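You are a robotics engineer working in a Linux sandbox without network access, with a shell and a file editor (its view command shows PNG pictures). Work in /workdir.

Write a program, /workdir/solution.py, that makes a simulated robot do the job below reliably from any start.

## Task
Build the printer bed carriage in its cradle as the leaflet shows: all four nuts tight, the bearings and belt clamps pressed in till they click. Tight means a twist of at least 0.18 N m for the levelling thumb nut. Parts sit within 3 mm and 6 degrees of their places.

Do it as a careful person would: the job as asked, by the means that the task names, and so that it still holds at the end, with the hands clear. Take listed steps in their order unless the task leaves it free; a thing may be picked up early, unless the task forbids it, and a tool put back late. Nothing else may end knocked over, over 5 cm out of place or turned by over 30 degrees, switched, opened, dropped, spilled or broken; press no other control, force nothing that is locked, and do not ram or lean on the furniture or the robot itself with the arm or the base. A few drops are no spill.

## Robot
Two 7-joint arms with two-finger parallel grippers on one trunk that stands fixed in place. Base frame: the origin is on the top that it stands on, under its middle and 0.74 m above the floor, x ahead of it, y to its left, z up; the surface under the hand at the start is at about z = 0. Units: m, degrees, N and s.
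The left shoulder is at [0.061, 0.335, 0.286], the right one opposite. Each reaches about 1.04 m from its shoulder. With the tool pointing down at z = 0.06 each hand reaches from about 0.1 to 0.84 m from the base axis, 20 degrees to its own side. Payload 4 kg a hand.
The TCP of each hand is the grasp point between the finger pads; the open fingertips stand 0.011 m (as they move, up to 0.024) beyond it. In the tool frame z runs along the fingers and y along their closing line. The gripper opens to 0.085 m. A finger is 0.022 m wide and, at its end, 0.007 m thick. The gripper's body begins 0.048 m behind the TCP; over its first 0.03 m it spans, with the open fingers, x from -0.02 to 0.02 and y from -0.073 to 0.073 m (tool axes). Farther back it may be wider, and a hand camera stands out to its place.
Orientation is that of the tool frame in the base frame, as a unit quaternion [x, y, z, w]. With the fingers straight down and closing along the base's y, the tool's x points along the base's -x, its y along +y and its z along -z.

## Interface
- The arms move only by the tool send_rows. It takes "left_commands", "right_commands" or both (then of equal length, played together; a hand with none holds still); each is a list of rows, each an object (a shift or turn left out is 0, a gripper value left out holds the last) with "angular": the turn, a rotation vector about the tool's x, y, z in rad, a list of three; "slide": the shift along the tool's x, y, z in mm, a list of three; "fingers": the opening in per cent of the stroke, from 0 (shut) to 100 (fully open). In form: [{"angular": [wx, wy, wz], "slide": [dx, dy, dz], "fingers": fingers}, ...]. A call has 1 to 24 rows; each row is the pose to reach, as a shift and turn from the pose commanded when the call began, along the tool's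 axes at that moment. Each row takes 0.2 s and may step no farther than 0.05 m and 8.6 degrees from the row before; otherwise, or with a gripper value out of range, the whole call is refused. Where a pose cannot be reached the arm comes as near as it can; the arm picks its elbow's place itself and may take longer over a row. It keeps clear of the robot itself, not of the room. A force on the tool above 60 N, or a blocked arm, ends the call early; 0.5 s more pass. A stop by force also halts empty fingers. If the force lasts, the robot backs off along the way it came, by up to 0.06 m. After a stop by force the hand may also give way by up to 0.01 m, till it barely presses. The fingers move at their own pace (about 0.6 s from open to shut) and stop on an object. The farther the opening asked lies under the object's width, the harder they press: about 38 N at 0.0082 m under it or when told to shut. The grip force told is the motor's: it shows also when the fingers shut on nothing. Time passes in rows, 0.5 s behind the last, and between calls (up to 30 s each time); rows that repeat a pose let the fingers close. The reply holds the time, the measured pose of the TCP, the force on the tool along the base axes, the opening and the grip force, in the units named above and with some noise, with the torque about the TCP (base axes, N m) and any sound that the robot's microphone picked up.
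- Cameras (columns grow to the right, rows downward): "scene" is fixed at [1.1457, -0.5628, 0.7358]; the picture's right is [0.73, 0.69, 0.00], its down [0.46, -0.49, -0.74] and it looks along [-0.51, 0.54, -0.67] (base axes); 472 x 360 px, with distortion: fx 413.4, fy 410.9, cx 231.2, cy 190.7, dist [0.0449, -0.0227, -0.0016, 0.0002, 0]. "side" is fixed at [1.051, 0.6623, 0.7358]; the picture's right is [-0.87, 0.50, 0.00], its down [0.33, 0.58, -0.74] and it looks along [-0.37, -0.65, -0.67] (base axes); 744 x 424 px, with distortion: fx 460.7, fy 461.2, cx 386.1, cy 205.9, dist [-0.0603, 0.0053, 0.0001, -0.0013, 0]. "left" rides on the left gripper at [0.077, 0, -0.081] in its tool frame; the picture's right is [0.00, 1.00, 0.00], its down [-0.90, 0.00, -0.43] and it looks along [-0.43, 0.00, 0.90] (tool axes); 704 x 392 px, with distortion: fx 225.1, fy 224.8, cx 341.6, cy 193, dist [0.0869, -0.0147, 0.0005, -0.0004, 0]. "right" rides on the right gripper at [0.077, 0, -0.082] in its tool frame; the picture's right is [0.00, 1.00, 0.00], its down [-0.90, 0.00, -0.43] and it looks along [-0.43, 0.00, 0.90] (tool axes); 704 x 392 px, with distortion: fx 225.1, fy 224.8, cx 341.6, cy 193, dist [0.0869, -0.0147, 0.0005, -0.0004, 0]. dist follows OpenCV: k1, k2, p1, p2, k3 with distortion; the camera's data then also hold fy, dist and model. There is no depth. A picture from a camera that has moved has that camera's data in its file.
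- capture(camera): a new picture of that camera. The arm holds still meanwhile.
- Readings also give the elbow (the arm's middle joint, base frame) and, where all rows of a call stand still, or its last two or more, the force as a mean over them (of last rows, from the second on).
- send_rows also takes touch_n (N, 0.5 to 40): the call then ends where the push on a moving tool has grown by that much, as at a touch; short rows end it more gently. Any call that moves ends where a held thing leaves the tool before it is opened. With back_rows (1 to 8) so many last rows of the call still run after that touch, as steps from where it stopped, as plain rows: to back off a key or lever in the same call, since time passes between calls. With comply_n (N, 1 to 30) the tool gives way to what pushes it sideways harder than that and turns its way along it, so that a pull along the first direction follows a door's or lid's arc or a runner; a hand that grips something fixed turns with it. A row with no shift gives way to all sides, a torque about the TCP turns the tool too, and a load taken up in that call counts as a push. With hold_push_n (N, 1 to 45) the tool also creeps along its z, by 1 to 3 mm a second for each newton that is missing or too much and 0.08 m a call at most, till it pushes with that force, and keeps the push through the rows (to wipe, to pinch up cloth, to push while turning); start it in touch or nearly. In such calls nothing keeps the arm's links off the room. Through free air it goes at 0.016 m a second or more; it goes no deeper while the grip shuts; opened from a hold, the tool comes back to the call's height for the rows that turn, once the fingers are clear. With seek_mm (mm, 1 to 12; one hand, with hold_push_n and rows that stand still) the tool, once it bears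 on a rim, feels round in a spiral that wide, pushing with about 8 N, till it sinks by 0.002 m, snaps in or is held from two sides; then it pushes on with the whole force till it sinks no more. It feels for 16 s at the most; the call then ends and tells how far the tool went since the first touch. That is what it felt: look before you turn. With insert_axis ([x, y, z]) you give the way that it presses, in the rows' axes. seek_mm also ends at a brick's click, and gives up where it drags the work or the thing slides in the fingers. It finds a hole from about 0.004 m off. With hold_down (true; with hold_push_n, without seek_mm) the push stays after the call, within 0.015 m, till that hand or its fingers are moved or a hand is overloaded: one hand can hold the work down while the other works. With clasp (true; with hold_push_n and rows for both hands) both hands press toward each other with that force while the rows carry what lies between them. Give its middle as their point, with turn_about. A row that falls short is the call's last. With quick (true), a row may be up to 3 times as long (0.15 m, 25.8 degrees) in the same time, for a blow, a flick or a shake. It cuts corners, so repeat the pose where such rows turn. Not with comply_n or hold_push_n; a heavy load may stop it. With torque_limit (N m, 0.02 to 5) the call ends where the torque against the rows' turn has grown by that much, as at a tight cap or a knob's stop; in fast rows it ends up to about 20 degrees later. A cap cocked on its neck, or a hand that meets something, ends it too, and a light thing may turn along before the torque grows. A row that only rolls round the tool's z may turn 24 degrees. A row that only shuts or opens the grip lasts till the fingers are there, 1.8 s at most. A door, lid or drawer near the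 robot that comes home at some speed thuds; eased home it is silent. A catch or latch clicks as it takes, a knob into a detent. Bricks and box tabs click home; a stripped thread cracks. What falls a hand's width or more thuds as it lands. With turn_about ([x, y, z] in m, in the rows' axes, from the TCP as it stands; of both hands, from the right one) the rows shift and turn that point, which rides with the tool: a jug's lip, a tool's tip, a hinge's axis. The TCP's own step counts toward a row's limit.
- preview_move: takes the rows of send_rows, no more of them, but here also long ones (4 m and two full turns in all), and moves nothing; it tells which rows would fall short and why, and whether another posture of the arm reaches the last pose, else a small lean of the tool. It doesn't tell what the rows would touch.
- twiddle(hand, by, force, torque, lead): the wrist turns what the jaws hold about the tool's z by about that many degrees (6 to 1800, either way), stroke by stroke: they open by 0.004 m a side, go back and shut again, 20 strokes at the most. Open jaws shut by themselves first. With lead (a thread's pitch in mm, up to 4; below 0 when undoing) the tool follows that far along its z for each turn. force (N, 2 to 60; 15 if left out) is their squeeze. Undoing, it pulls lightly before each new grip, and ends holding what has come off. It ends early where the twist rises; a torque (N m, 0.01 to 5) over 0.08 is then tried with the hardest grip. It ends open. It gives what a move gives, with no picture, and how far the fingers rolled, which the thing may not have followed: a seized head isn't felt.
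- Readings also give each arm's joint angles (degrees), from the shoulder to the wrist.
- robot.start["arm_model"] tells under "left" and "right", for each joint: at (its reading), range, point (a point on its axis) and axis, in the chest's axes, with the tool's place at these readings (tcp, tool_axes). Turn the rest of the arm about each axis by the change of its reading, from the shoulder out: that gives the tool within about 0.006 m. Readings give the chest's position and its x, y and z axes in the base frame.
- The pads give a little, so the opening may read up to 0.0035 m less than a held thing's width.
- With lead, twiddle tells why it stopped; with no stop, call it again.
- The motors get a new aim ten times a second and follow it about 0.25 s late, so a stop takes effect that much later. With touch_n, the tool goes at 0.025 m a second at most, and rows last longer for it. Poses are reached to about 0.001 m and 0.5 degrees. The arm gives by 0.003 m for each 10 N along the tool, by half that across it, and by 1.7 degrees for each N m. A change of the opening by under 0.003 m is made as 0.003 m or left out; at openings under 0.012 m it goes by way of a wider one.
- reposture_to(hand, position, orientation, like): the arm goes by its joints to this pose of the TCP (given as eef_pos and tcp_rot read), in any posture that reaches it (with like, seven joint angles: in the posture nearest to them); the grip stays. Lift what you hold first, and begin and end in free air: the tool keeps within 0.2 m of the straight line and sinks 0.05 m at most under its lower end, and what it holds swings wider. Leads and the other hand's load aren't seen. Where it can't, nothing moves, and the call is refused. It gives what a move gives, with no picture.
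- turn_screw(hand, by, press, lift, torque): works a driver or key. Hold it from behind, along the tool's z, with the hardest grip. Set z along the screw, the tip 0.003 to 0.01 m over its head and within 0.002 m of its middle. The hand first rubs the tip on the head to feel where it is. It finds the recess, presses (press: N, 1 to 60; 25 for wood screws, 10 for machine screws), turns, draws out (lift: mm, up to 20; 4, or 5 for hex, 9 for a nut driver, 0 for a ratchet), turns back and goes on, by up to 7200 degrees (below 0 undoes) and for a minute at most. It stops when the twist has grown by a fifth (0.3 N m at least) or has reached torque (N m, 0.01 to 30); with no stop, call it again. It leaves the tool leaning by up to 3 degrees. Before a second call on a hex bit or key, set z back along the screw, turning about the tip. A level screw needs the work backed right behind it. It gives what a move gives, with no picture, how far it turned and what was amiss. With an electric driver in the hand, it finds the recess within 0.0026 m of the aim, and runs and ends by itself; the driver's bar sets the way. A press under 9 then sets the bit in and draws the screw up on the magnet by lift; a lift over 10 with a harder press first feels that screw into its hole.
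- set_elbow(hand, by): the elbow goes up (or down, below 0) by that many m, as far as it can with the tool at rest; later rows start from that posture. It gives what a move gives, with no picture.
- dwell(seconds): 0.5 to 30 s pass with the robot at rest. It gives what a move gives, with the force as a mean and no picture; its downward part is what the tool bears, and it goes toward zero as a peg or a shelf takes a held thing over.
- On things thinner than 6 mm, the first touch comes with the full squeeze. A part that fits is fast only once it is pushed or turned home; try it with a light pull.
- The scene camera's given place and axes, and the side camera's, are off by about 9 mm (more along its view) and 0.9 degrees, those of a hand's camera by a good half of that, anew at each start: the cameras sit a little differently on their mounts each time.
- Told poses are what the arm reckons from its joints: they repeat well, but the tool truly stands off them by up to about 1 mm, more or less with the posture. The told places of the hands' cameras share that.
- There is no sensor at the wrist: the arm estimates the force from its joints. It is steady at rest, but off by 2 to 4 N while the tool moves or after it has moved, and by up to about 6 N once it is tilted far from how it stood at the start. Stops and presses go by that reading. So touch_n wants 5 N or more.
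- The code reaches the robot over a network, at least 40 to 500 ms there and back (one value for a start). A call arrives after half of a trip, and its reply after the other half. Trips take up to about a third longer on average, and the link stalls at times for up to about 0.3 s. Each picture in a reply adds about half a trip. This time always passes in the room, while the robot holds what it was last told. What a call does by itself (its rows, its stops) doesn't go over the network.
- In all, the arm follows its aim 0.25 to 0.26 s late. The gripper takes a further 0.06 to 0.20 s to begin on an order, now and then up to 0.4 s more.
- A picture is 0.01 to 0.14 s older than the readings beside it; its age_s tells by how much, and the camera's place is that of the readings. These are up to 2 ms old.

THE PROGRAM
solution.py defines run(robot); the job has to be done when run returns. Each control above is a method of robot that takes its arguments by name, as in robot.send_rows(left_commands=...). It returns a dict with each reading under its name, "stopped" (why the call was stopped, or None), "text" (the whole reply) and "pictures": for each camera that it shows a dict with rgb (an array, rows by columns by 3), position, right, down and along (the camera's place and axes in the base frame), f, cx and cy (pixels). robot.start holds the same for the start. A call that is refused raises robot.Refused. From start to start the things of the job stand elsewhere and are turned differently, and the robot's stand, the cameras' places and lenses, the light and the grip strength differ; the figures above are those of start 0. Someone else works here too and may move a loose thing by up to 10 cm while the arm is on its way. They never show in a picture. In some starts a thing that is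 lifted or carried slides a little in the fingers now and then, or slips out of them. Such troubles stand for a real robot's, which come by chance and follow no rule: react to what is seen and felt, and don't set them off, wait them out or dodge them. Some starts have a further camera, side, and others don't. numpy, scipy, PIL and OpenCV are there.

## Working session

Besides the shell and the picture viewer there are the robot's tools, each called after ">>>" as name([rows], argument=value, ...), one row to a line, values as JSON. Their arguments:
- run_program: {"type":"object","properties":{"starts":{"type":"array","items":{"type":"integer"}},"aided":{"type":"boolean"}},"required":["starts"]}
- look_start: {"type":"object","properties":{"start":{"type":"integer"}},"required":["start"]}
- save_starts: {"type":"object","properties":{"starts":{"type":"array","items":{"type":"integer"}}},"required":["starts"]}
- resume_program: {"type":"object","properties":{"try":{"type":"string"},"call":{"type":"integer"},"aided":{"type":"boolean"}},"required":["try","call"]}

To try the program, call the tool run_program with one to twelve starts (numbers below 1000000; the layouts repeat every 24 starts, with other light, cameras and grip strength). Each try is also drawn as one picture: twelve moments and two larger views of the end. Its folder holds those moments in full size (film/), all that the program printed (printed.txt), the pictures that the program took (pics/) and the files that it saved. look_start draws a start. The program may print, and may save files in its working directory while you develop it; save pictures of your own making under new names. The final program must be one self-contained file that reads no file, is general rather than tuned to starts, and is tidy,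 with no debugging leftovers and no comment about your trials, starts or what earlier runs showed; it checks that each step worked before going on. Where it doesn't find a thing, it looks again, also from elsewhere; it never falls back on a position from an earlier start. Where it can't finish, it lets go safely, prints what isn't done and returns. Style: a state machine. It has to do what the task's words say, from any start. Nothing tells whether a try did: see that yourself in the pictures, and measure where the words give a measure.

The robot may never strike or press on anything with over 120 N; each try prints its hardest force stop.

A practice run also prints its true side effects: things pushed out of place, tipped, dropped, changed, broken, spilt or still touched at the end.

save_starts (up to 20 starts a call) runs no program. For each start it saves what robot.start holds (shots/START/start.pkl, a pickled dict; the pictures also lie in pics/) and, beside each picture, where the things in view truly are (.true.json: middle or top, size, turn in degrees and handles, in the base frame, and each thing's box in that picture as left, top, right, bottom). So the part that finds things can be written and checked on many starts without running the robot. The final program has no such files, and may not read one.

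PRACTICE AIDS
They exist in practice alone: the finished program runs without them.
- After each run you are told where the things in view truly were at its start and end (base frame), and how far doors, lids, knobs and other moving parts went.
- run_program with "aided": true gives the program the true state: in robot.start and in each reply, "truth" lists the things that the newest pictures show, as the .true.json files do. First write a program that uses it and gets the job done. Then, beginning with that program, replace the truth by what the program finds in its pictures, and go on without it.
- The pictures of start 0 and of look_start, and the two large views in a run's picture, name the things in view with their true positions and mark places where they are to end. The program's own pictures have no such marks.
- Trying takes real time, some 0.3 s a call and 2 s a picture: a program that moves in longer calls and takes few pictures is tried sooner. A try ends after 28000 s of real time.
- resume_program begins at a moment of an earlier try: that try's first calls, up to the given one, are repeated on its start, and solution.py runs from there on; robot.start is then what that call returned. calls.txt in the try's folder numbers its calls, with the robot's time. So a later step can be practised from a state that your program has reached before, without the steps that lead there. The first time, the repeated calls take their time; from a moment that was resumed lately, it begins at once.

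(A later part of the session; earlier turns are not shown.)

```bash
cd /workdir && cat src/j_job.py
```

```text
# ---------------------------------------------------------------- the job

PATIENCE = 8

# A picture that shows nothing of what is sought can make a fit fail; that is a trouble like any other.
FAULTS = (Trouble, ValueError, IndexError, cv2.error)


class Job:
    """The state machine. Each state is a method that does one step, checks it and returns the next state."""

    def __init__(self, robot):
        self.station = Station(robot)
        self.calibrated = False
        self.part = self.hold = self.swing = None
        self.troubles = 0

    def run(self, state):
        while state is not None:
            try:
                state = state()
            except FAULTS as trouble:
                state = self.after(trouble)

    def after(self, trouble):
        print(f"Trouble: {trouble}.")
        self.troubles += 1
        if self.troubles > PATIENCE:
            return self.finish
        return self.recover if self.calibrated else self.locate_again

    # ------------------------------------------------------------ what is due

    def base_of(self, kind):
        return self.station.of_kind(ASSEMBLY[kind].base)[0]

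    def free_seats(self, kind):
        frame = self.station.cradle if kind is BED else self.base_of(kind).pose
        taken = [part.pose for part in self.station.of_kind(kind) if part.fitted]
        return [frame @ seat for seat in ASSEMBLY[kind].seats
                if all(apart(frame @ seat, place) > 0.015 for place in taken)]

    @property
    def due(self):
        """The kind of part that the leaflet's first unfinished step is about."""
        for kind in ASSEMBLY:
            if sum(part.fast for part in self.station.of_kind(kind)) < kind.count:
                return kind
        return None

    @property
    def unfastened(self):
        return next((part for part in self.station.parts if part.fitted and not part.fast), None)

    def in_the_way(self, part):
        return part.kind in SMALL and not part.fitted and covers(self.station.cradle, [BOARD], part.middle, 0.005)

    def choose(self):
        if self.due is None:
            return self.finish
        if self.unfastened is not None:
            return self.tighten_nut if self.due is NUT else self.press_in
        if not self.station.loose(self.due):
            return self.look_again
        seat = self.free_seats(self.due)[0]
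        parts = ([part for part in self.station.parts if self.in_the_way(part)]
                 or sorted(self.station.loose(self.due), key=lambda part: apart(part.pose, seat)))
        self.part = parts[self.troubles % len(parts)]
        return self.inspect_part if self.part.kind in SMALL else self.fit_part

    # ------------------------------------------------------------ looking round

    def locate(self):
        station = self.station
        pictures = dict(station.robot.start["pictures"])
        views = [arm.view_of(pictures.pop(arm.hand)) for arm in station.arms]
        station.set_cradle(find_cradle(views + [View(picture) for picture in pictures.values()]))
        return self.calibrate

    def locate_again(self):
        """Looks for the cradle with each hand in turn, from high up."""
        station = self.station
        station.cradle = None
        for arm in station.arms:
            station.unfold(arm)
        station.set_cradle(find_cradle([view for arm in station.arms for view in station.view_round(arm)]))
        return self.calibrate

    def calibrate(self):
        """Readies the arms that reach the cradle, and finds the parts."""
        station = self.station
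        station.working = [arm for arm in station.arms
                           if norm(arm.kinematics.shoulder[:2] - station.cradle[:2, 3]) < 0.88]
        for arm in station.arms:
            station.unfold(arm)
        views = [view for arm in station.working for view in station.calibrate(arm)]
        station.leaflet = find_leaflet(views, station.bench)
        station.take_stock(views)
        self.calibrated, self.troubles = True, 0
        return self.choose

    def check_studs(self):
        """Looks at the free studs: a spring may have slipped out of the fingers onto its own."""
        for seat in self.free_seats(SPRING):
            if self.station.shows_spring(seat):
                self.station.parts.append(Part(SPRING, seat, fitted=True, fast=True))
        return self.survey

    def survey(self):
        station = self.station
        views = [view for arm in station.working for view in station.view_bench(arm, [*OVERVIEW, (0, 0, 0)], 0.33)]
        station.take_stock(views)
        return self.choose

    def look_again(self):
        """Goes over the bench from lower down till the part that is due shows."""
        station = self.station
        station.take_stock([view for arm in station.working for view in station.view_bench(arm, CLOSE_VIEWS, 0.24)])
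        if not station.loose(self.due):
            raise Trouble(f"no {self.due.name} is in sight")
        return self.choose

    def inspect_part(self):
        self.station.inspect(self.part)
        if self.in_the_way(self.part) or not self.part.level:
            return self.set_aside
        if self.part.kind is not self.due:
            return self.choose
        return self.fit_nut if self.due is NUT else self.fit_part

    # ------------------------------------------------------------ assembling

    def take(self, goals, final=None):
        """Takes the chosen part, and sets it down and takes it anew till it is held right for a goal."""
        station, part = self.station, self.part
        for _ in range(7):
            move = plan_move(station, part, goals, final)
            self.hold = Hold(station, part, move)
            self.hold.take()
            if not move.last:
                self.hold.put_down(self.hold.landing)
            elif self.hold.crosswise:
                self.hold.put_down(self.hold.origin)
                part.pose = part.pose @ spin(Z, 90 * DEG)
            else:
                return self.hold
        raise Trouble(f"the {part.kind.name} does not come to lie right")

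    def set_aside(self):
        """Lays a part that is on the cradle, or that leans on something, on the bare bench."""
        part = self.part
        hold = self.take(stages(self.station, part))
        hold.put_down(hold.landing)
        self.hold = None
        self.station.confirm(part, hold.arm.capture())
        return self.choose

    def fit_part(self):
        """Lays the bed, a spring, the plate, a bearing or a belt clamp into its seat."""
        station, kind = self.station, self.due
        depth = ASSEMBLY[kind].depth
        hold = self.take(self.free_seats(kind))
        view = hold.bring_over(hold.landing, depth + 0.01)
        if kind is BED:
            place = hold.arm.cradle @ inverse(station.cradle) @ hold.landing
        else:
            base = self.base_of(kind)
            seat = inverse(base.pose) @ hold.landing
            station.measure(base, [view])
            place = base.pose @ seat
        if hold.insert(place, depth) > depth / 2 and not station.clicked:
            raise Trouble(f"the {kind.name} does not go in")
        hold.let_go()
        part, self.hold = hold.part, None
        part.pose = place
        if kind in FLAT:
            station.confirm(part, hold.arm.capture())
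        if apart(part.pose, place) > 0.004 or (kind is SPRING and not station.shows_spring(place, hold.arm.capture())):
            raise Trouble(f"the {kind.name} lies beside its place")
        part.fitted = True
        if kind not in (BEARING, CLAMP):
            part.fast, self.troubles = True, 0
        return self.choose

    def press_in(self):
        part = self.unfastened
        if not self.station.clicked:
            press_home(self.station, part)
        part.fast = self.station.clicked
        if not part.fast:
            part.fitted = self.troubles < 2
            raise Trouble(f"the {part.kind.name} does not click in")
        self.troubles = 0
        return self.choose

    def fit_nut(self):
        """Sets a nut on a stud, aiming by pictures of the bed from both ends of the hand's swing."""
        station, bed = self.station, self.base_of(NUT)
        goal = self.free_seats(NUT)[0]
        seat, swing = inverse(bed.pose) @ goal, plan_swing(station, raised(goal, -NUT_ENTRY))
        hold = self.take([goal], swing)
        station.measure(bed, [hold.bring_over(pose(goal[:3, 3], Z * yaw), 0.018)
                              for yaw in (swing.yaw - swing.span, swing.yaw)])
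        place = pose((bed.pose @ seat)[:3, 3], Z * swing.yaw)
        if not -0.0015 < hold.insert(place, ASSEMBLY[NUT].depth) < 0.008:
            raise Trouble("the thumb nut does not go on its stud")
        hold.part.pose = shift(*(hold.part.pose + place)[:2, 3] / 2, place[2, 3] - NUT_ENTRY)
        hold.part.fitted, self.swing = True, swing
        hold.arm.load = np.zeros((0, 4))
        return self.tighten_nut

    def tighten_nut(self):
        station, nut = self.station, self.unfastened
        if self.hold is None:
            nut.fitted = False
            station.measure(nut, station.view_closely(nut.middle))
            nut.fitted = True
            tool = pose(nut.pose[:3, 3], Z * self.swing.yaw) @ self.swing.grasp.tool
            self.hold = Hold(station, nut, Move(self.swing.arm, self.swing.grasp, tool, tool, last=True))
            self.hold.approach()
        tighten(self.swing, nut.pose)
        nut.fast, self.troubles = True, 0
        self.hold.let_go()
        self.hold = None
        return self.choose

    # ------------------------------------------------------------ when things go wrong

    def free_hands(self):
        """Sets down what is held and draws the hand back."""
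        hold, self.hold = self.hold, None
        if hold is not None:
            self.station.failed_holds[hold.arm, id(hold.grasp)] += 0.4
            hold.give_up()

    def recover(self):
        self.free_hands()
        return self.check_studs if self.due is SPRING else self.survey

    def finish(self):
        """Clears the hands away and tells what is left undone."""
        for step in (self.free_hands, *(partial(self.station.park, arm) for arm in self.station.working)):
            try:
                step()
            except FAULTS as trouble:
                print(f"Trouble: {trouble}.")
        for kind in ASSEMBLY:
            done = sum(part.fast for part in self.station.of_kind(kind))
            if done < kind.count:
                print(f"Not done: {kind.name}, {done} of {kind.count} fitted.")
        if self.due is None:
            print("The bed carriage is built.")


def run(robot):
    job = Job(robot)
    job.run(job.locate)
```

```bash
cd /workdir && cat src/g_station.py
```

```text
# ---------------------------------------------------------------- the workplace

class Station:
    """The robot at its bench, and what is known of the things on the bench."""

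    def __init__(self, robot):
        self.robot = robot
        self.readings = dict(robot.start)
        self.arms = [Arm(self, hand) for hand in ("left", "right")]
        self.working = []
        self.cradle = self.bench = self.leaflet = None
        self.parts = []
        self.clicked = False
        self.failed_holds = Counter()

    def call(self, name, **arguments):
        try:
            reply = getattr(self.robot, name)(**arguments)
        except self.robot.Refused as refusal:
            raise Trouble(f"{name} was refused: {refusal}") from refusal
        self.readings.update(reply)
        self.clicked |= any(sound in str(reply.get("heard")) for sound in ("snap", "click"))
        return reply

    def obstacles(self, arm, without=(), parked=False):
        """All that this arm has to keep off; with `parked`, the other arm is taken to be out of the way."""
        room = Obstacles()
        room.add(np.eye(4), TRUNK)
        if self.cradle is None:
            room.add(np.eye(4), [UNKNOWN_BENCH])
        else:
            room.add(self.cradle, [BOARD, *STOPS])
            room.add(self.bench, SURROUNDINGS)
            room.add(*((self.bench, LEAFLET_ANYWHERE) if self.leaflet is None else (self.leaflet, LEAFLET)))
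        for other in self.arms:
            room.add_balls(np.array([(*other.kinematics.shoulder[:2], z, 0.05) for z in np.arange(0, 0.21, 0.04)]))
            if other is not arm and not (parked and other in self.working):
                balls = other.balls(other.joints, other.hand_and_load())
                room.add_balls(balls[balls[:, 3] > 0] + (0, 0, 0, 0.02))
        for part in self.parts:
            if part not in without:
                room.add(part.pose, part.kind.bulk)
        return room

    def park(self, arm):
        if not arm.near(arm.parking, 0.02):
            arm.travel(arm.parking, self.obstacles(arm))

    def make_way(self, arm):
        for other in self.working:
            if other is not arm:
                self.park(other)

    def unfold(self, arm):
        """Takes an arm from whatever posture it is in to its parking place, with the elbow up."""
        for lift in (0.0, 0.06, 0.12):
            target = raised(arm.parking, lift)
            if arm.tool[2, 3] < target[2, 3]:
                arm.follow([raised(arm.tool, target[2, 3] - arm.tool[2, 3])])
            if arm.sweep_clearance(target, self.obstacles(arm)) > 0.005:
                arm.take_posture(target)
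                return
        raise Trouble(f"the {arm.hand} arm has no room to unfold")

    def look(self, arm, choices):
        """A picture from the best of some tool poses, given with their costs; None if the arm can reach none."""
        self.make_way(arm)
        room, hand = self.obstacles(arm), arm.hand_and_load()
        poses, costs = zip(*choices)
        costs = costs + arm.kinematics.solve(poses)[1]
        for index in np.argsort(costs)[:np.isfinite(costs).sum()]:
            if arm.fits(poses[index], room, hand, 0.02):
                arm.travel(poses[index], room)
                return arm.capture()
        return None

    def nearest_arm(self, point):
        return min(self.working, key=lambda arm: norm(arm.kinematics.shoulder[:2] - point[:2]))

    def look_down(self, point, distance, arm, heading, slant=0.0):
        """A picture of a point from straight above or at a slant, as nearly as the arm can manage."""
        sight = CAMERA_LOOKS - 0.1 * CAMERA_DOWN
        choices = [(pose(point) @ pointing(turn, lean) @ pose(-(distance + extra) * sight - CAMERA_AT),
                    3 * (lean + slant - 22 * DEG) ** 2 + 1 - np.cos(turn - heading) + 20 * extra)
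                   for turn in np.arange(0, 360, 15) * DEG for lean in np.arange(-30, 61, 7.5) * DEG
                   for extra in (0.0, 0.04)]
        return self.look(arm, choices)

    def view_round(self, arm):
        """Pictures of all that lies within an arm's reach."""
        base = shift(*arm.kinematics.shoulder[:2])
        side = np.sign(base[1, 3])
        views = [self.look(arm, [(base @ spin(Z, side * heading * DEG) @ shift(reach, 0, 0.38) @ pointing(0, 25 * DEG),
                                  -reach) for reach in (0.3, 0.4, 0.5)]) for heading in (80, 20, -30)]
        self.park(arm)
        return [view for view in views if view is not None]

    def view_cradle(self, arm):
        """Pictures of the cradle with the hand rolled to several sides."""
        centre = self.cradle[:3, 3] + MAT_TOP * Z
        outward = centre[:2] - arm.kinematics.shoulder[:2]
        views = []
        for swing, roll, distance in ((0, -100, 0.11), (30, -30, 0.15), (0, 0, 0.08), (-30, 30, 0.15), (0, 100, 0.11)):
            heading = np.arctan2(outward[1], outward[0]) + swing * DEG
            views.append(self.look(arm, [
                (pose(centre) @ pointing(heading, lean) @ spin(Z, roll * DEG) @ shift(z=-distance), 2 * lean ** 2)
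                for lean in np.arange(-40, 61, 5) * DEG]))
        return [view for view in views if view is not None]

    def view_bench(self, arm, points, distance):
        """Pictures of those points of the bench that lie on this arm's side."""
        points = [point for point in carry(self.bench, points) if self.nearest_arm(point) is arm]
        views = [self.look_down(point, distance, arm, yaw_of(self.bench)) for point in points]
        return [view for view in views if view is not None]

    def calibrate(self, arm):
        """Finds how an arm's camera sits and tints; gives the pictures that this took."""
        near = self.view_cradle(arm)
        far = self.view_bench(arm, OVERVIEW, 0.33)
        if len(near) < 3:
            raise Trouble(f"the {arm.hand} arm cannot view the cradle")
        arm.mount, arm.cradle = calibrate(near + far, arm.mount, find_cradle(near, self.cradle))
        arm.gains = colour_gains(near, arm.cradle)
        for view in near + far:
            view.mount(arm.mount)
            view.balance(arm.gains)
        self.set_cradle(arm.cradle)
        return far + near[1::2]

    def set_cradle(self, cradle):
        self.cradle = cradle
        self.bench = max((cradle @ spin(Z, side * 90 * DEG) for side in (1, -1)), key=lambda frame: frame[0, 0])

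    # ------------------------------------------------------------ keeping track of the parts

    def of_kind(self, kind):
        return [part for part in self.parts if part.kind is kind]

    def floor(self, point, ceiling=np.inf):
        """The height of what a loose part would lie on at a point, under a ceiling; None outside the workplace."""
        if not covers(self.bench, [WORKPLACE], point):
            return None
        sheets = [(self.cradle, BOARD)] + [(part.pose, sheet) for part in self.parts
                                           if part.kind in FLAT and part.bottom < ceiling
                                           for layer in part.kind.layers for sheet in layer.solids]
        return max([0.0] + [carry(place, sheet)[:, 2].max() for place, sheet in sheets
                            if covers(place, [sheet], point)])

    def resting(self, place):
        """How a bearing lies at a place: level, or with one end up on the edge of something."""
        along = np.linspace(-0.022, 0.022, 23)
        heights = np.array([self.floor(point, place[2, 3]) or 0.0 for point in carry(place, np.outer(along, X))])
        slopes = np.arange(-20, 21) * 0.015
        middles = (heights - np.outer(slopes, along)).max(1)
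        best = np.argmin(middles + 1e-4 * np.abs(slopes))
        return (shift(*place[:2, 3], middles[best]) @ spin(Z, yaw_of(place)) @ spin(Y, -np.arctan(slopes[best]))
                @ BEARING.rests[0])

    def screens(self, kind, bottom=0.0):
        """What may hide a part of this kind in a picture, or look like it, apart from what it lies on."""
        solids = [*TRUNK, *(rod(*arm.kinematics.shoulder[:2] / MM, 0, 340, 50, 12) for arm in self.arms)]
        if self.leaflet is not None:
            solids += placed(self.leaflet, LEAFLET)
        if kind in (BEARING, REST):
            solids += placed(self.cradle, STOPS)
        for part in self.parts:
            if part.kind in SMALL:
                hides = part.fitted
            elif part.fitted:
                hides = kind in (BEARING, REST, CLAMP) and part.bottom > bottom - 0.002
            else:
                hides = kind in (BEARING, REST)
            solids += part.solids if hides else []
        return solids

    def search(self, kind, views):
        """The loose parts of a kind that these pictures show, the likeliest first."""
        if kind in FLAT:
            place = find_flat(kind, views, self.bench, self.screens(kind))
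            return [] if place is None else [Part(kind, place)]
        fallen = [find_upon(kind, views, self.screens, base) for base in self.parts
                  if base.fitted and (kind, base.kind) in SHOWS_UPON]
        finds = find_small(kind, views, self.screens(kind), self.floor) + [find for find in fallen if find.score > 0.55]
        return [Part(kind, place) for _, place in best_first(finds)]

    def take_stock(self, views):
        """Lists the loose parts anew."""
        self.parts = [part for part in self.parts if part.fitted]
        for kind in FLAT + SMALL:
            missing = kind.count - len(self.of_kind(kind))
            self.parts += self.search(kind, views)[:missing] if missing else []

    def loose(self, kind):
        return [part for part in self.of_kind(kind) if not part.fitted]

    def view_closely(self, point, slant=0.0):
        """Pictures of a point from two sides."""
        arm = self.nearest_arm(point)
        outward = point[:2] - arm.kinematics.shoulder[:2]
        views = [self.look_down(point, 0.16, arm, np.arctan2(outward[1], outward[0]) + swing * DEG, slant)
                 for swing in (-60, 60)]
        if None in views:
            raise Trouble("no camera can be brought close")
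        return views

    def inspect(self, part):
        """Finds from close by how a small part lies, and whether it leans on something.

        Slanted views settle a doubt, and tell which end of a standing clamp is up.
        """
        kind, point, screens = part.looks, part.middle, self.screens(part.kind, part.bottom)
        views = self.view_closely(point)
        finds = [find for find in find_small(kind, views, screens, partial(self.floor, ceiling=point[2]))
                 if apart(pose(carry(find.pose, centre_of(kind))), pose(point)) < 0.03]
        best = finds[0] if finds else best_fit(kind, views, [part.pose], ON_THE_BENCH, screens)
        if part.kind is BEARING:
            best = best._replace(pose=self.resting(best.pose))
        elif best.score < 0.78 or part.bottom > 0.012 or (kind is CLAMP and abs(best.pose[2, 2]) > 0.9):
            views = self.view_closely(point, 30 * DEG) + views
            middle = middle_of(kind.bulk)
            upside_down = best.pose @ pose(middle, X * np.pi) @ pose(-middle)
            level = best_fit(kind, views, [best.pose, upside_down], ON_THE_BENCH, screens)
            leaning = find_leaning(kind, views, screens, self.floor, point)
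            best = leaning if leaning.score > level.score + 0.08 else level
        if best.score < 0.45:
            raise Trouble(f"the {kind.name} is not where it should be")
        part.pose = best.pose
        self.measure(part, views)

    def shows_spring(self, seat, *views):
        """Whether a spring sits round the stud at a seat. Unless the given pictures tell so, looks from two sides."""
        def ringed(pictures):
            return resemblance(pictures, SPRING.layers[0], seat, {view: view.clear() for view in pictures}) > 0.2

        return ringed(views) or ringed(self.view_closely(seat[:3, 3]))

    def confirm(self, part, view):
        """Measures a part where it was just left; if one picture leaves a doubt, looks again from two sides."""
        expected = part.pose
        with suppress(Trouble):
            self.measure(part, [view])
            if apart(part.pose, expected) < 0.003:
                return
        part.pose = expected
        self.measure(part, self.view_closely(part.middle))

    def measure(self, part, views):
        """Finds from close pictures where exactly a part is."""
        layers, over_bottom = part.looks.layers, part.bottom + 0.006
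        around = [solid for other in self.parts if other is not part for solid in other.solids]
        screens = [solid for solid in around + placed(self.cradle, STOPS) if solid[:, 2].max() > over_bottom]
        round_from_above = part.kind in (SPRING, NUT) and abs(part.pose[2, 2]) > 0.99
        spread = ON_THE_BENCH * (1, 1, 1, 1, 1, 0.001 if round_from_above else 1)
        frame = pose(part.middle, Z * yaw_of(part.pose))
        found = fit(views, layers, part.pose, frame, spread, (10, 6, 3, 2), screens)
        if found.support < (0.35 if part.fast else 0.5) and (part.kind in FLAT or resemblance(
                views, layers[0], found.pose, {view: view.clear(screens) for view in views}) < 0.45):
            raise Trouble(f"the {part.kind.name} is not where it should be")
        part.pose = found.pose
```

```bash
cd /workdir && cat src/i_handle.py
```

```text
# ---------------------------------------------------------------- handling parts

IN_THE_HAND = np.array([2, 0.5, 2, 1, 6, 1])
TOUCH = 6
WIDTH_PLAY = 0.003


class Hold:
    """A part in a hand; `seat` is its pose in the tool frame, and `seen` how it showed when it was taken."""

    def __init__(self, station, part, move):
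        self.station, self.part, self.arm, self.grasp = station, part, move.arm, move.grasp
        self.seat = self.seen = inverse(move.grasp.tool)
        self.origin, self.landing = move.start @ self.seat, move.end @ self.seat
        self.opening = move.grasp.width + 2 * JAW_GAP
        part.pose = self.origin

    @property
    def gripping(self):
        return self.arm.reading("grasp_force") > 5 and self.arm.opening > 0.004

    @property
    def crosswise(self):
        """Whether a standing clamp is a quarter turn from how it was thought to be; its head is nearly square."""
        return (self.part.kind is CLAMP and tilt_of(self.origin) < 0.1
                and (self.arm.opening > 0.017) != (self.grasp.width > 0.017))

    def tool_for(self, place):
        return place @ inverse(self.seat)

    def approach(self):
        """Looks at the part from close by and brings the open fingers down round it."""
        station, part, arm = self.station, self.part, self.arm
        station.make_way(arm)
        arm.set_fingers(self.opening)
        arm.travel(over(self.tool_for(part.pose)), station.obstacles(arm))
        expected = part.pose
        station.measure(part, [arm.capture()])
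        if apart(part.pose, expected) > 0.008:
            raise Trouble(f"the {part.kind.name} has moved")
        self.origin, tool = part.pose, self.tool_for(part.pose)
        arm.settle(raised(tool, 0.012))
        if arm.follow([tool], stride=0.002, touch_n=TOUCH) and not arm.near(tool, 0.002):
            raise Trouble(f"the fingers met something beside the {part.kind.name}")

    def take(self):
        arm, kind = self.arm, self.part.kind
        self.approach()
        arm.set_fingers(0.0)
        if abs(arm.opening - self.grasp.width) > WIDTH_PLAY:
            arm.set_fingers(max(self.opening, arm.opening + 2 * JAW_GAP))
            raise Trouble(f"the fingers missed the {kind.name}")
        self.seat = self.seen = pose((inverse(arm.tool) @ self.tool_for(self.origin))[:3, 3] * (1, 0, 1)) @ self.seat
        self.seen = self.sight(arm.capture()).pose
        if kind in FLAT:
            self.seat = self.seen
        arm.load = moved_balls(self.seat, balls_of(kind.bulk))
        arm.go(raised(arm.aim, 0.02), stride=0.006)
        self.feel()

    def feel(self):
        if not self.gripping:
            raise Trouble(f"the {self.part.kind.name} slipped out of the fingers")

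    def sight(self, view):
        """How the part sits in the hand, going by a picture."""
        found = fit([view], self.part.kind.layers, view.tool @ self.seen, view.tool, IN_THE_HAND, (8, 4, 2, 2))
        return found._replace(pose=inverse(view.tool) @ found.pose)

    def bring_over(self, place, height):
        """Takes the part over a place; gives a picture from there, and follows the part if it has slid."""
        self.arm.travel(self.tool_for(raised(place, height)), self.station.obstacles(self.arm, [self.part]))
        view = self.arm.capture()
        self.feel()
        found = self.sight(view)
        if self.part.kind in FLAT and found.support > 0.5:
            self.seat = self.seen = found.pose
        self.part.pose = view.tool @ self.seat
        return view

    def height_over(self, place):
        self.part.pose = self.arm.tool @ self.seat
        return self.part.pose[2, 3] - place[2, 3]

    def lower(self, place, start):
        """Lowers the part straight to a place till it bears; gives how far over that place it is then."""
        self.arm.settle(self.tool_for(raised(place, start)))
        self.feel()
        self.arm.follow([self.tool_for(raised(place, -0.002))], stride=0.0015, touch_n=TOUCH)
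        return self.height_over(place)

    def insert(self, place, depth):
        """Lowers the part into its seat, feeling for the way in if it bears on the rim; gives the height left."""
        arm, self.station.clicked = self.arm, False
        if self.lower(place, depth + 0.004) > depth / 2:
            arm.send([arm.aim] * 3, seek_mm=3, hold_push_n=8, insert_axis=(-arm.aim[2, :3]).tolist())
        return self.height_over(place)

    def let_go(self):
        self.arm.set_fingers(max(self.opening, self.arm.opening + 2 * JAW_GAP))
        self.arm.load = np.zeros((0, 4))
        tool = self.arm.aim
        self.arm.go(raised(tool, 0.012), over(tool), stride=0.008, slack=2.5)

    def put_down(self, place):
        self.bring_over(place, 0.02)
        if self.lower(place, 0.01) > 0.008:
            raise Trouble(f"something is in the way of the {self.part.kind.name}")
        self.let_go()
        self.part.pose = place

    def give_up(self):
        """Takes the part back to where it was; failing that, lowers it till it bears before letting go."""
        arm = self.arm
        if self.gripping and not self.part.fitted:
            with suppress(Trouble):
                arm.go(raised(arm.aim, 0.035), stride=0.006, slack=2.5)
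                self.put_down(self.origin)
                return
            if self.gripping:
                self.part.pose = arm.tool @ self.seat
                arm.follow([raised(arm.aim, -self.part.bottom)], stride=0.004, touch_n=TOUCH)
        self.let_go()


def plan_press(station, part):
    """An arm, and the pose at which its shut fingertips just touch the top of a part.

    A flat top takes the lowest edge of leaning fingers. A bearing takes their ends, which then lean across it.
    """
    top = pose(np.append(part.middle[:2], np.vstack(part.solids)[:, 2].max()))
    choices = []
    for arm, turn, lean in product(station.working, ANY_TURN, LEANS):
        on_edge = lean != 0 and part.kind is not BEARING
        tool = top @ turn @ pinch(0, lean, 0, (0, 0) if on_edge else (11, -11 * abs(np.sin(lean)))).tool
        if lean == 0 or on_edge or abs(tool[:3, 1] @ part.pose[:3, 0]) > 0.85:
            choices.append((arm, tool, 3 * lean ** 2 + 0.2 * apart(arm.tool, tool)
                            + max(arm.kinematics.solve([raised(tool, 0.02), raised(tool, -0.03)])[1])))
    for arm, tool, cost in sorted(choices, key=lambda choice: choice[2]):
        if np.isfinite(cost) and arm.fits(tool, station.obstacles(arm, [part], parked=True), hand_balls(0.0), 0.002):
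            return arm, tool
    raise Trouble(f"no hand can press on the {part.kind.name}")


def press_home(station, part):
    """Presses on a part, harder step by step, till it clicks. The arm gives far under such a push."""
    arm, tool = plan_press(station, part)
    station.make_way(arm)
    arm.set_fingers(0.0)
    arm.travel(raised(tool, 0.02), station.obstacles(arm))
    arm.go(raised(tool, 0.008), stride=0.01)
    for depth in np.arange(0.0, 0.045, 0.004):
        against_sliding = (arm.aim - tool)[:2, 3] - 0.5 * (arm.tool - tool)[:2, 3]
        stopped = arm.send([between(arm.aim, shift(*against_sliding, -depth) @ tool, share) for share in (0.5, 1)])
        if stopped or station.clicked or norm(arm.reading("force")) > 40 or apart(arm.tool, tool) > 0.007:
            break
    arm.send([between(arm.aim, raised(tool, 0.008), share) for share in np.linspace(0.2, 1, 5)])
    arm.go(raised(tool, 0.03), stride=0.01)


THREAD_LEAD = 0.0008
SEATED_TWIST = 0.13


def stroke(swing, place, span):
    """Swings the open hand back round a nut, grips it with all its force, turns it and lets go.

    Gives the twist that was left at the end: how much the torque dropped as the fingers opened.
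    """
    arm, grasp = swing.arm, swing.grasp

    def arc(first, last, press):
        return [pose(place[:3, 3] - press * Z, Z * (swing.yaw - angle)) @ grasp.tool
                for angle in np.linspace(first, last, int(abs(last - first) / (8.2 * DEG)) + 2)[1:]]

    back = arc(-yaw_of(spin(Z, -swing.yaw) @ arm.aim @ inverse(grasp.tool)), 0, 0)
    stopped = arm.send(back)
    if not stopped and not arm.near(back[-1], 0.002):
        arm.reckon()
        arm.go(back[-1])
    if stopped or arm.send([arm.aim, *arc(0, span, MM)], fingers=0.0):
        raise Trouble("the hand was stopped while it turned a nut")
    if abs(arm.opening - grasp.width) > WIDTH_PLAY:
        raise Trouble("the nut is not between the fingers")
    loaded = arm.reading("torque")[2]
    arm.set_fingers(grasp.width + 2 * JAW_GAP)
    return loaded - arm.reading("torque")[2]


def tighten(swing, place):
    """Turns a nut down its stud to a place and on till the pads slip, which takes more twist than the job asks.

    One reading of the twist is too noisy to tell a seated nut from a free one, and it varies with how the pads
    lie on the knurl, so the mean of several short strokes of different lengths is taken.
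    """
    height = (swing.arm.aim @ inverse(swing.grasp.tool))[2, 3] - place[2, 3]
    for turns in (7, 2, 2):
        for _ in range(round(turns * 2 * np.pi / swing.span)):
            stroke(swing, raised(place, height), swing.span)
            height = max(height - THREAD_LEAD * swing.span / (2 * np.pi), 0.0)
        if np.mean([stroke(swing, place, span * DEG) for span in range(12, 34, 3)]) > SEATED_TWIST:
            return
    raise Trouble("a nut does not get tight")
```

```bash
cd /workdir && ls runs/033_start167 | head -30; grep -n -E "^ *(72[0-7]) " runs/033_start167/calls.txt | cut -c1-600; cat src/f_arm.py
```

```text
calls.txt
film
film.png
log.txt
pics
printed.txt
solution.py
state_c0056.pkl
state_c0082.pkl
state_c0117.pkl
state_c0164.pkl
state_c0203.pkl
state_c0242.pkl
state_c0298.pkl
state_c0367.pkl
state_c0433.pkl
state_c0492.pkl
state_c0535.pkl
state_c0564.pkl
state_c0695.pkl
state_c0764.pkl
state_c0836.pkl
view001.pkl
view002.pkl
view003.pkl
view004.pkl
view005.pkl
view006.pkl
view007.pkl
view008.pkl
720:720 1634.8 s send_rows
721:721 1639.0 s send_rows
722:722 1642.5 s reposture_to
723:723 1643.7 s dwell
724:724 1644.0 s capture
725:725 1649.8 s send_rows
726:726 1651.1 s send_rows
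727:727 1653.3 s reposture_to
# ---------------------------------------------------------------- moving an arm

class Arm:
    """Commands and readings of one arm; `aim` is the pose that the tool was last told to hold."""

    def __init__(self, station, hand):
        self.station, self.hand = station, hand
        start = station.robot.start
        self.kinematics = Kinematics(start["arm_model"][hand], start)
        self.mount = inverse(self.tool) @ View(start["pictures"][hand]).pose
        self.aim = self.tool
        self.gains = np.ones(3)
        self.cradle = None
        self.load = np.zeros((0, 4))
        outward = np.sign(self.kinematics.shoulder[1]) * 35 * DEG
        self.parking = shift(*self.kinematics.shoulder[:2]) @ spin(Z, outward) @ shift(0.4, 0, 0.33) @ pointing(0, 0)

    def reading(self, name):
        return np.array(self.station.readings[f"{self.hand}_{name}"], float)

    @property
    def tool(self):
        return pose(self.reading("eef_pos"), Rotation.from_quat(self.reading("tcp_rot")).as_rotvec())

    @property
    def joints(self):
        return np.radians(self.reading("joint angles"))

    @property
    def opening(self):
        return float(np.clip(self.reading("width"), 0, STROKE))

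    def balls(self, joints, hand):
        links, tool = self.kinematics.link_balls(joints)
        return np.vstack([links, moved_balls(tool, hand)])

    def hand_and_load(self):
        return np.vstack([hand_balls(self.opening), self.load])

    def capture(self):
        """A picture whose pose is reckoned from the tool's, so that both are off in the same way."""
        self.rest()
        return self.view_of(self.station.robot.capture(camera=self.hand)["pictures"][self.hand])

    def view_of(self, picture):
        view = View(picture, self.gains)
        view.tool = self.tool
        view.mount(self.mount)
        view.screens = placed(view.tool, finger_solids(self.opening))
        return view

    def send(self, poses, fingers=None, **options):
        """One call through these poses; gives the reason for a stop, if any."""
        rows = []
        back = inverse(self.aim)
        for target, opening in zip(poses, np.broadcast_to(fingers, len(poses))):
            step = back @ target
            rows.append({"slide": (step[:3, 3] / MM).tolist(), "angular": turn_of(step).tolist()})
            if opening is not None:
                rows[-1]["fingers"] = float(np.clip(100 * opening / STROKE, 0, 100))
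        stopped = self.station.call("send_rows", **{f"{self.hand}_commands": rows}, **options)["stopped"]
        self.aim = self.tool if stopped or "hold_push_n" in options else poses[-1]
        return stopped

    def follow(self, path, stride=0.035, **options):
        """Goes through the poses of a path, in rows that are short enough; gives the reason for a stop."""
        rows = [self.aim]
        for target in path:
            first, step = rows[-1], inverse(rows[-1]) @ target
            count = int(max(norm(step[:3, 3]) / stride, norm(turn_of(step)) / (7.5 * DEG))) + 1
            rows += [between(first, target, (k + 1) / count) for k in range(count)]
        for index in range(1, len(rows), 24):
            stopped = self.send(rows[index:index + 24], **options)
            if stopped or not self.near(self.aim, 0.015):
                return stopped or "it fell short"
        return None

    def near(self, target, distance, angle=np.pi):
        step = inverse(self.tool) @ target
        return norm(step[:3, 3]) <= distance and norm(turn_of(step)) <= angle

    def reckon(self):
        """Corrects the aim by the readings if the hand is free; after a push the aim is not well known."""
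        if norm(self.reading("force")) < 9:
            self.aim = between(self.aim, self.tool, 0.35 if self.near(self.aim, 0.0015) else 1.0)

    def go(self, *path, stride=0.035, slack=1.0, **options):
        """Follows a path through free air."""
        stopped = self.follow(path, stride, **options)
        arrived = not stopped and self.near(path[-1], slack * 0.006, slack * 3 * DEG)
        self.reckon()
        if not arrived:
            raise Trouble(f"the {self.hand} arm did not arrive: {stopped or 'it fell short'}")

    def settle(self, target):
        """Takes the tool exactly over a place. The joints stick in small steps, so each new try is from higher up."""
        self.go(target, stride=0.005, touch_n=12)
        for _ in range(4):
            if apart(self.tool, target) < 0.35 * MM and self.near(target, MM, 0.2 * DEG):
                break
            if self.tool[2, 3] > target[2, 3] + 1.5 * MM:
                raise Trouble(f"the {self.hand} hand bears on something")
            self.go(raised(target, 0.003), target)

    def set_fingers(self, opening):
        self.send([self.aim], fingers=opening)

    def rest(self, seconds=0.5):
        self.station.call("dwell", seconds=seconds)

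    def fits(self, target, obstacles, hand, margin, link_margin=0.012):
        """Whether the arm can stand with its tool at this pose."""
        joints, strain = self.kinematics.solve(target)
        return (np.isfinite(strain[0]) and obstacles.clearance(moved_balls(target, hand)) >= margin
                and obstacles.clearance(self.kinematics.link_balls(joints[0])[0]) >= link_margin)

    def lifted(self, tool, hand, height):
        """A pose over this one with all of the hand above a height, drawn in or out where reach asks for it."""
        rise = max(height - lowest(moved_balls(tool, hand)), 0.0)
        inward = np.append(self.kinematics.shoulder[:2] - tool[:2, 3], 0)
        for pull in sorted(np.arange(-0.1, 0.21, 0.01), key=abs):
            target = pose(rise * Z + pull * inward / norm(inward)) @ tool
            if np.isfinite(self.kinematics.solve(target)[1][0]):
                return target
        return None

    def glide(self, ends, hand):
        """Poses between two ends, by way of the joints, with the lowest point of the hand on an even slope."""
        first, last = self.kinematics.solve(ends)[0]
        count = int(max(np.abs(last - first).max() / (5 * DEG), norm(ends[1][:3, 3] - ends[0][:3, 3]) / 0.02)) + 2
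        steps = [self.kinematics.forward(joints)[2] for joints in np.linspace(first, last, count)]
        levels = [lowest(moved_balls(step, hand)) for step in steps]
        return [raised(step, rise) for step, rise in zip(steps, np.linspace(levels[0], levels[-1], count) - levels)]

    def route(self, target, obstacles):
        """A clear path to a pose: up, across and down. A load stays as low as the way allows."""
        def passes(step, margin):
            return self.fits(step, obstacles, hand, margin, link_margin=0.004)

        hand, here = self.hand_and_load(), self.tool
        least = min(obstacles.clearance(moved_balls(end, hand)) for end in (here, target)) - MM
        heights = (0.0, 0.03 if len(self.load) else 0.06, 0.075, 0.1, 0.14, 0.2, 0.3)
        for height in heights if apart(here, target) < 0.05 else heights[1:]:
            ends = [self.lifted(end, hand, height) for end in (here, target)]
            if any(end is None for end in ends):
                continue
            steps, margin = self.glide(ends, hand), 0.012 if height else np.clip(least, 0.004, 0.012)
            needed = [next((lift for lift in np.arange(0, 0.2, 0.008) if passes(raised(step, lift), margin)), 0.0)
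                      for step in steps[1:-1]]
            distances = np.abs(np.subtract.outer(range(len(steps)), range(len(steps))))
            lifts = ([0.0, *needed, 0.0] - 0.015 * np.maximum(distances - 1, 0)).max(1)
            path = [raised(step, lift) for step, lift in zip(steps, lifts)]
            ramps = [between(low, high, share) for low, high in ((here, path[0]), (target, path[-1]))
                     for share in (0.3, 0.6, 1)]
            if (all(passes(step, margin) for step in path[1:-1])
                    and all(passes(step, min(0.004, least)) for step in ramps)):
                return [*path, target]
        raise Trouble(f"the {self.hand} arm has no clear way")

    def travel(self, target, obstacles):
        self.go(*self.route(target, obstacles))
        if abs(self.joints[2]) > 12 * DEG and obstacles.clearance(moved_balls(target, self.hand_and_load())) > 0.012:
            self.take_posture(target)

    def take_posture(self, target):
        """Goes by the joints to the posture with the elbow up."""
        reply = self.station.call("reposture_to", hand=self.hand, position=target[:3, 3].tolist(),
                                  orientation=Rotation.from_matrix(target[:3, :3]).as_quat().tolist(),
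                                  like=np.degrees(self.kinematics.solve(target)[0][0]).tolist())
        self.aim = self.tool if reply["stopped"] else target
        if reply["stopped"]:
            raise Trouble(f"the {self.hand} arm did not arrive: {reply['stopped']}")

    def sweep_clearance(self, target, obstacles):
        """The least gap on the way that take_posture would go."""
        first, last = self.joints, self.kinematics.solve(target)[0][0]
        hand = self.hand_and_load()
        return min(obstacles.clearance(self.balls(first + share * (last - first), hand))
                   for share in np.linspace(0.05, 1, 20))
```

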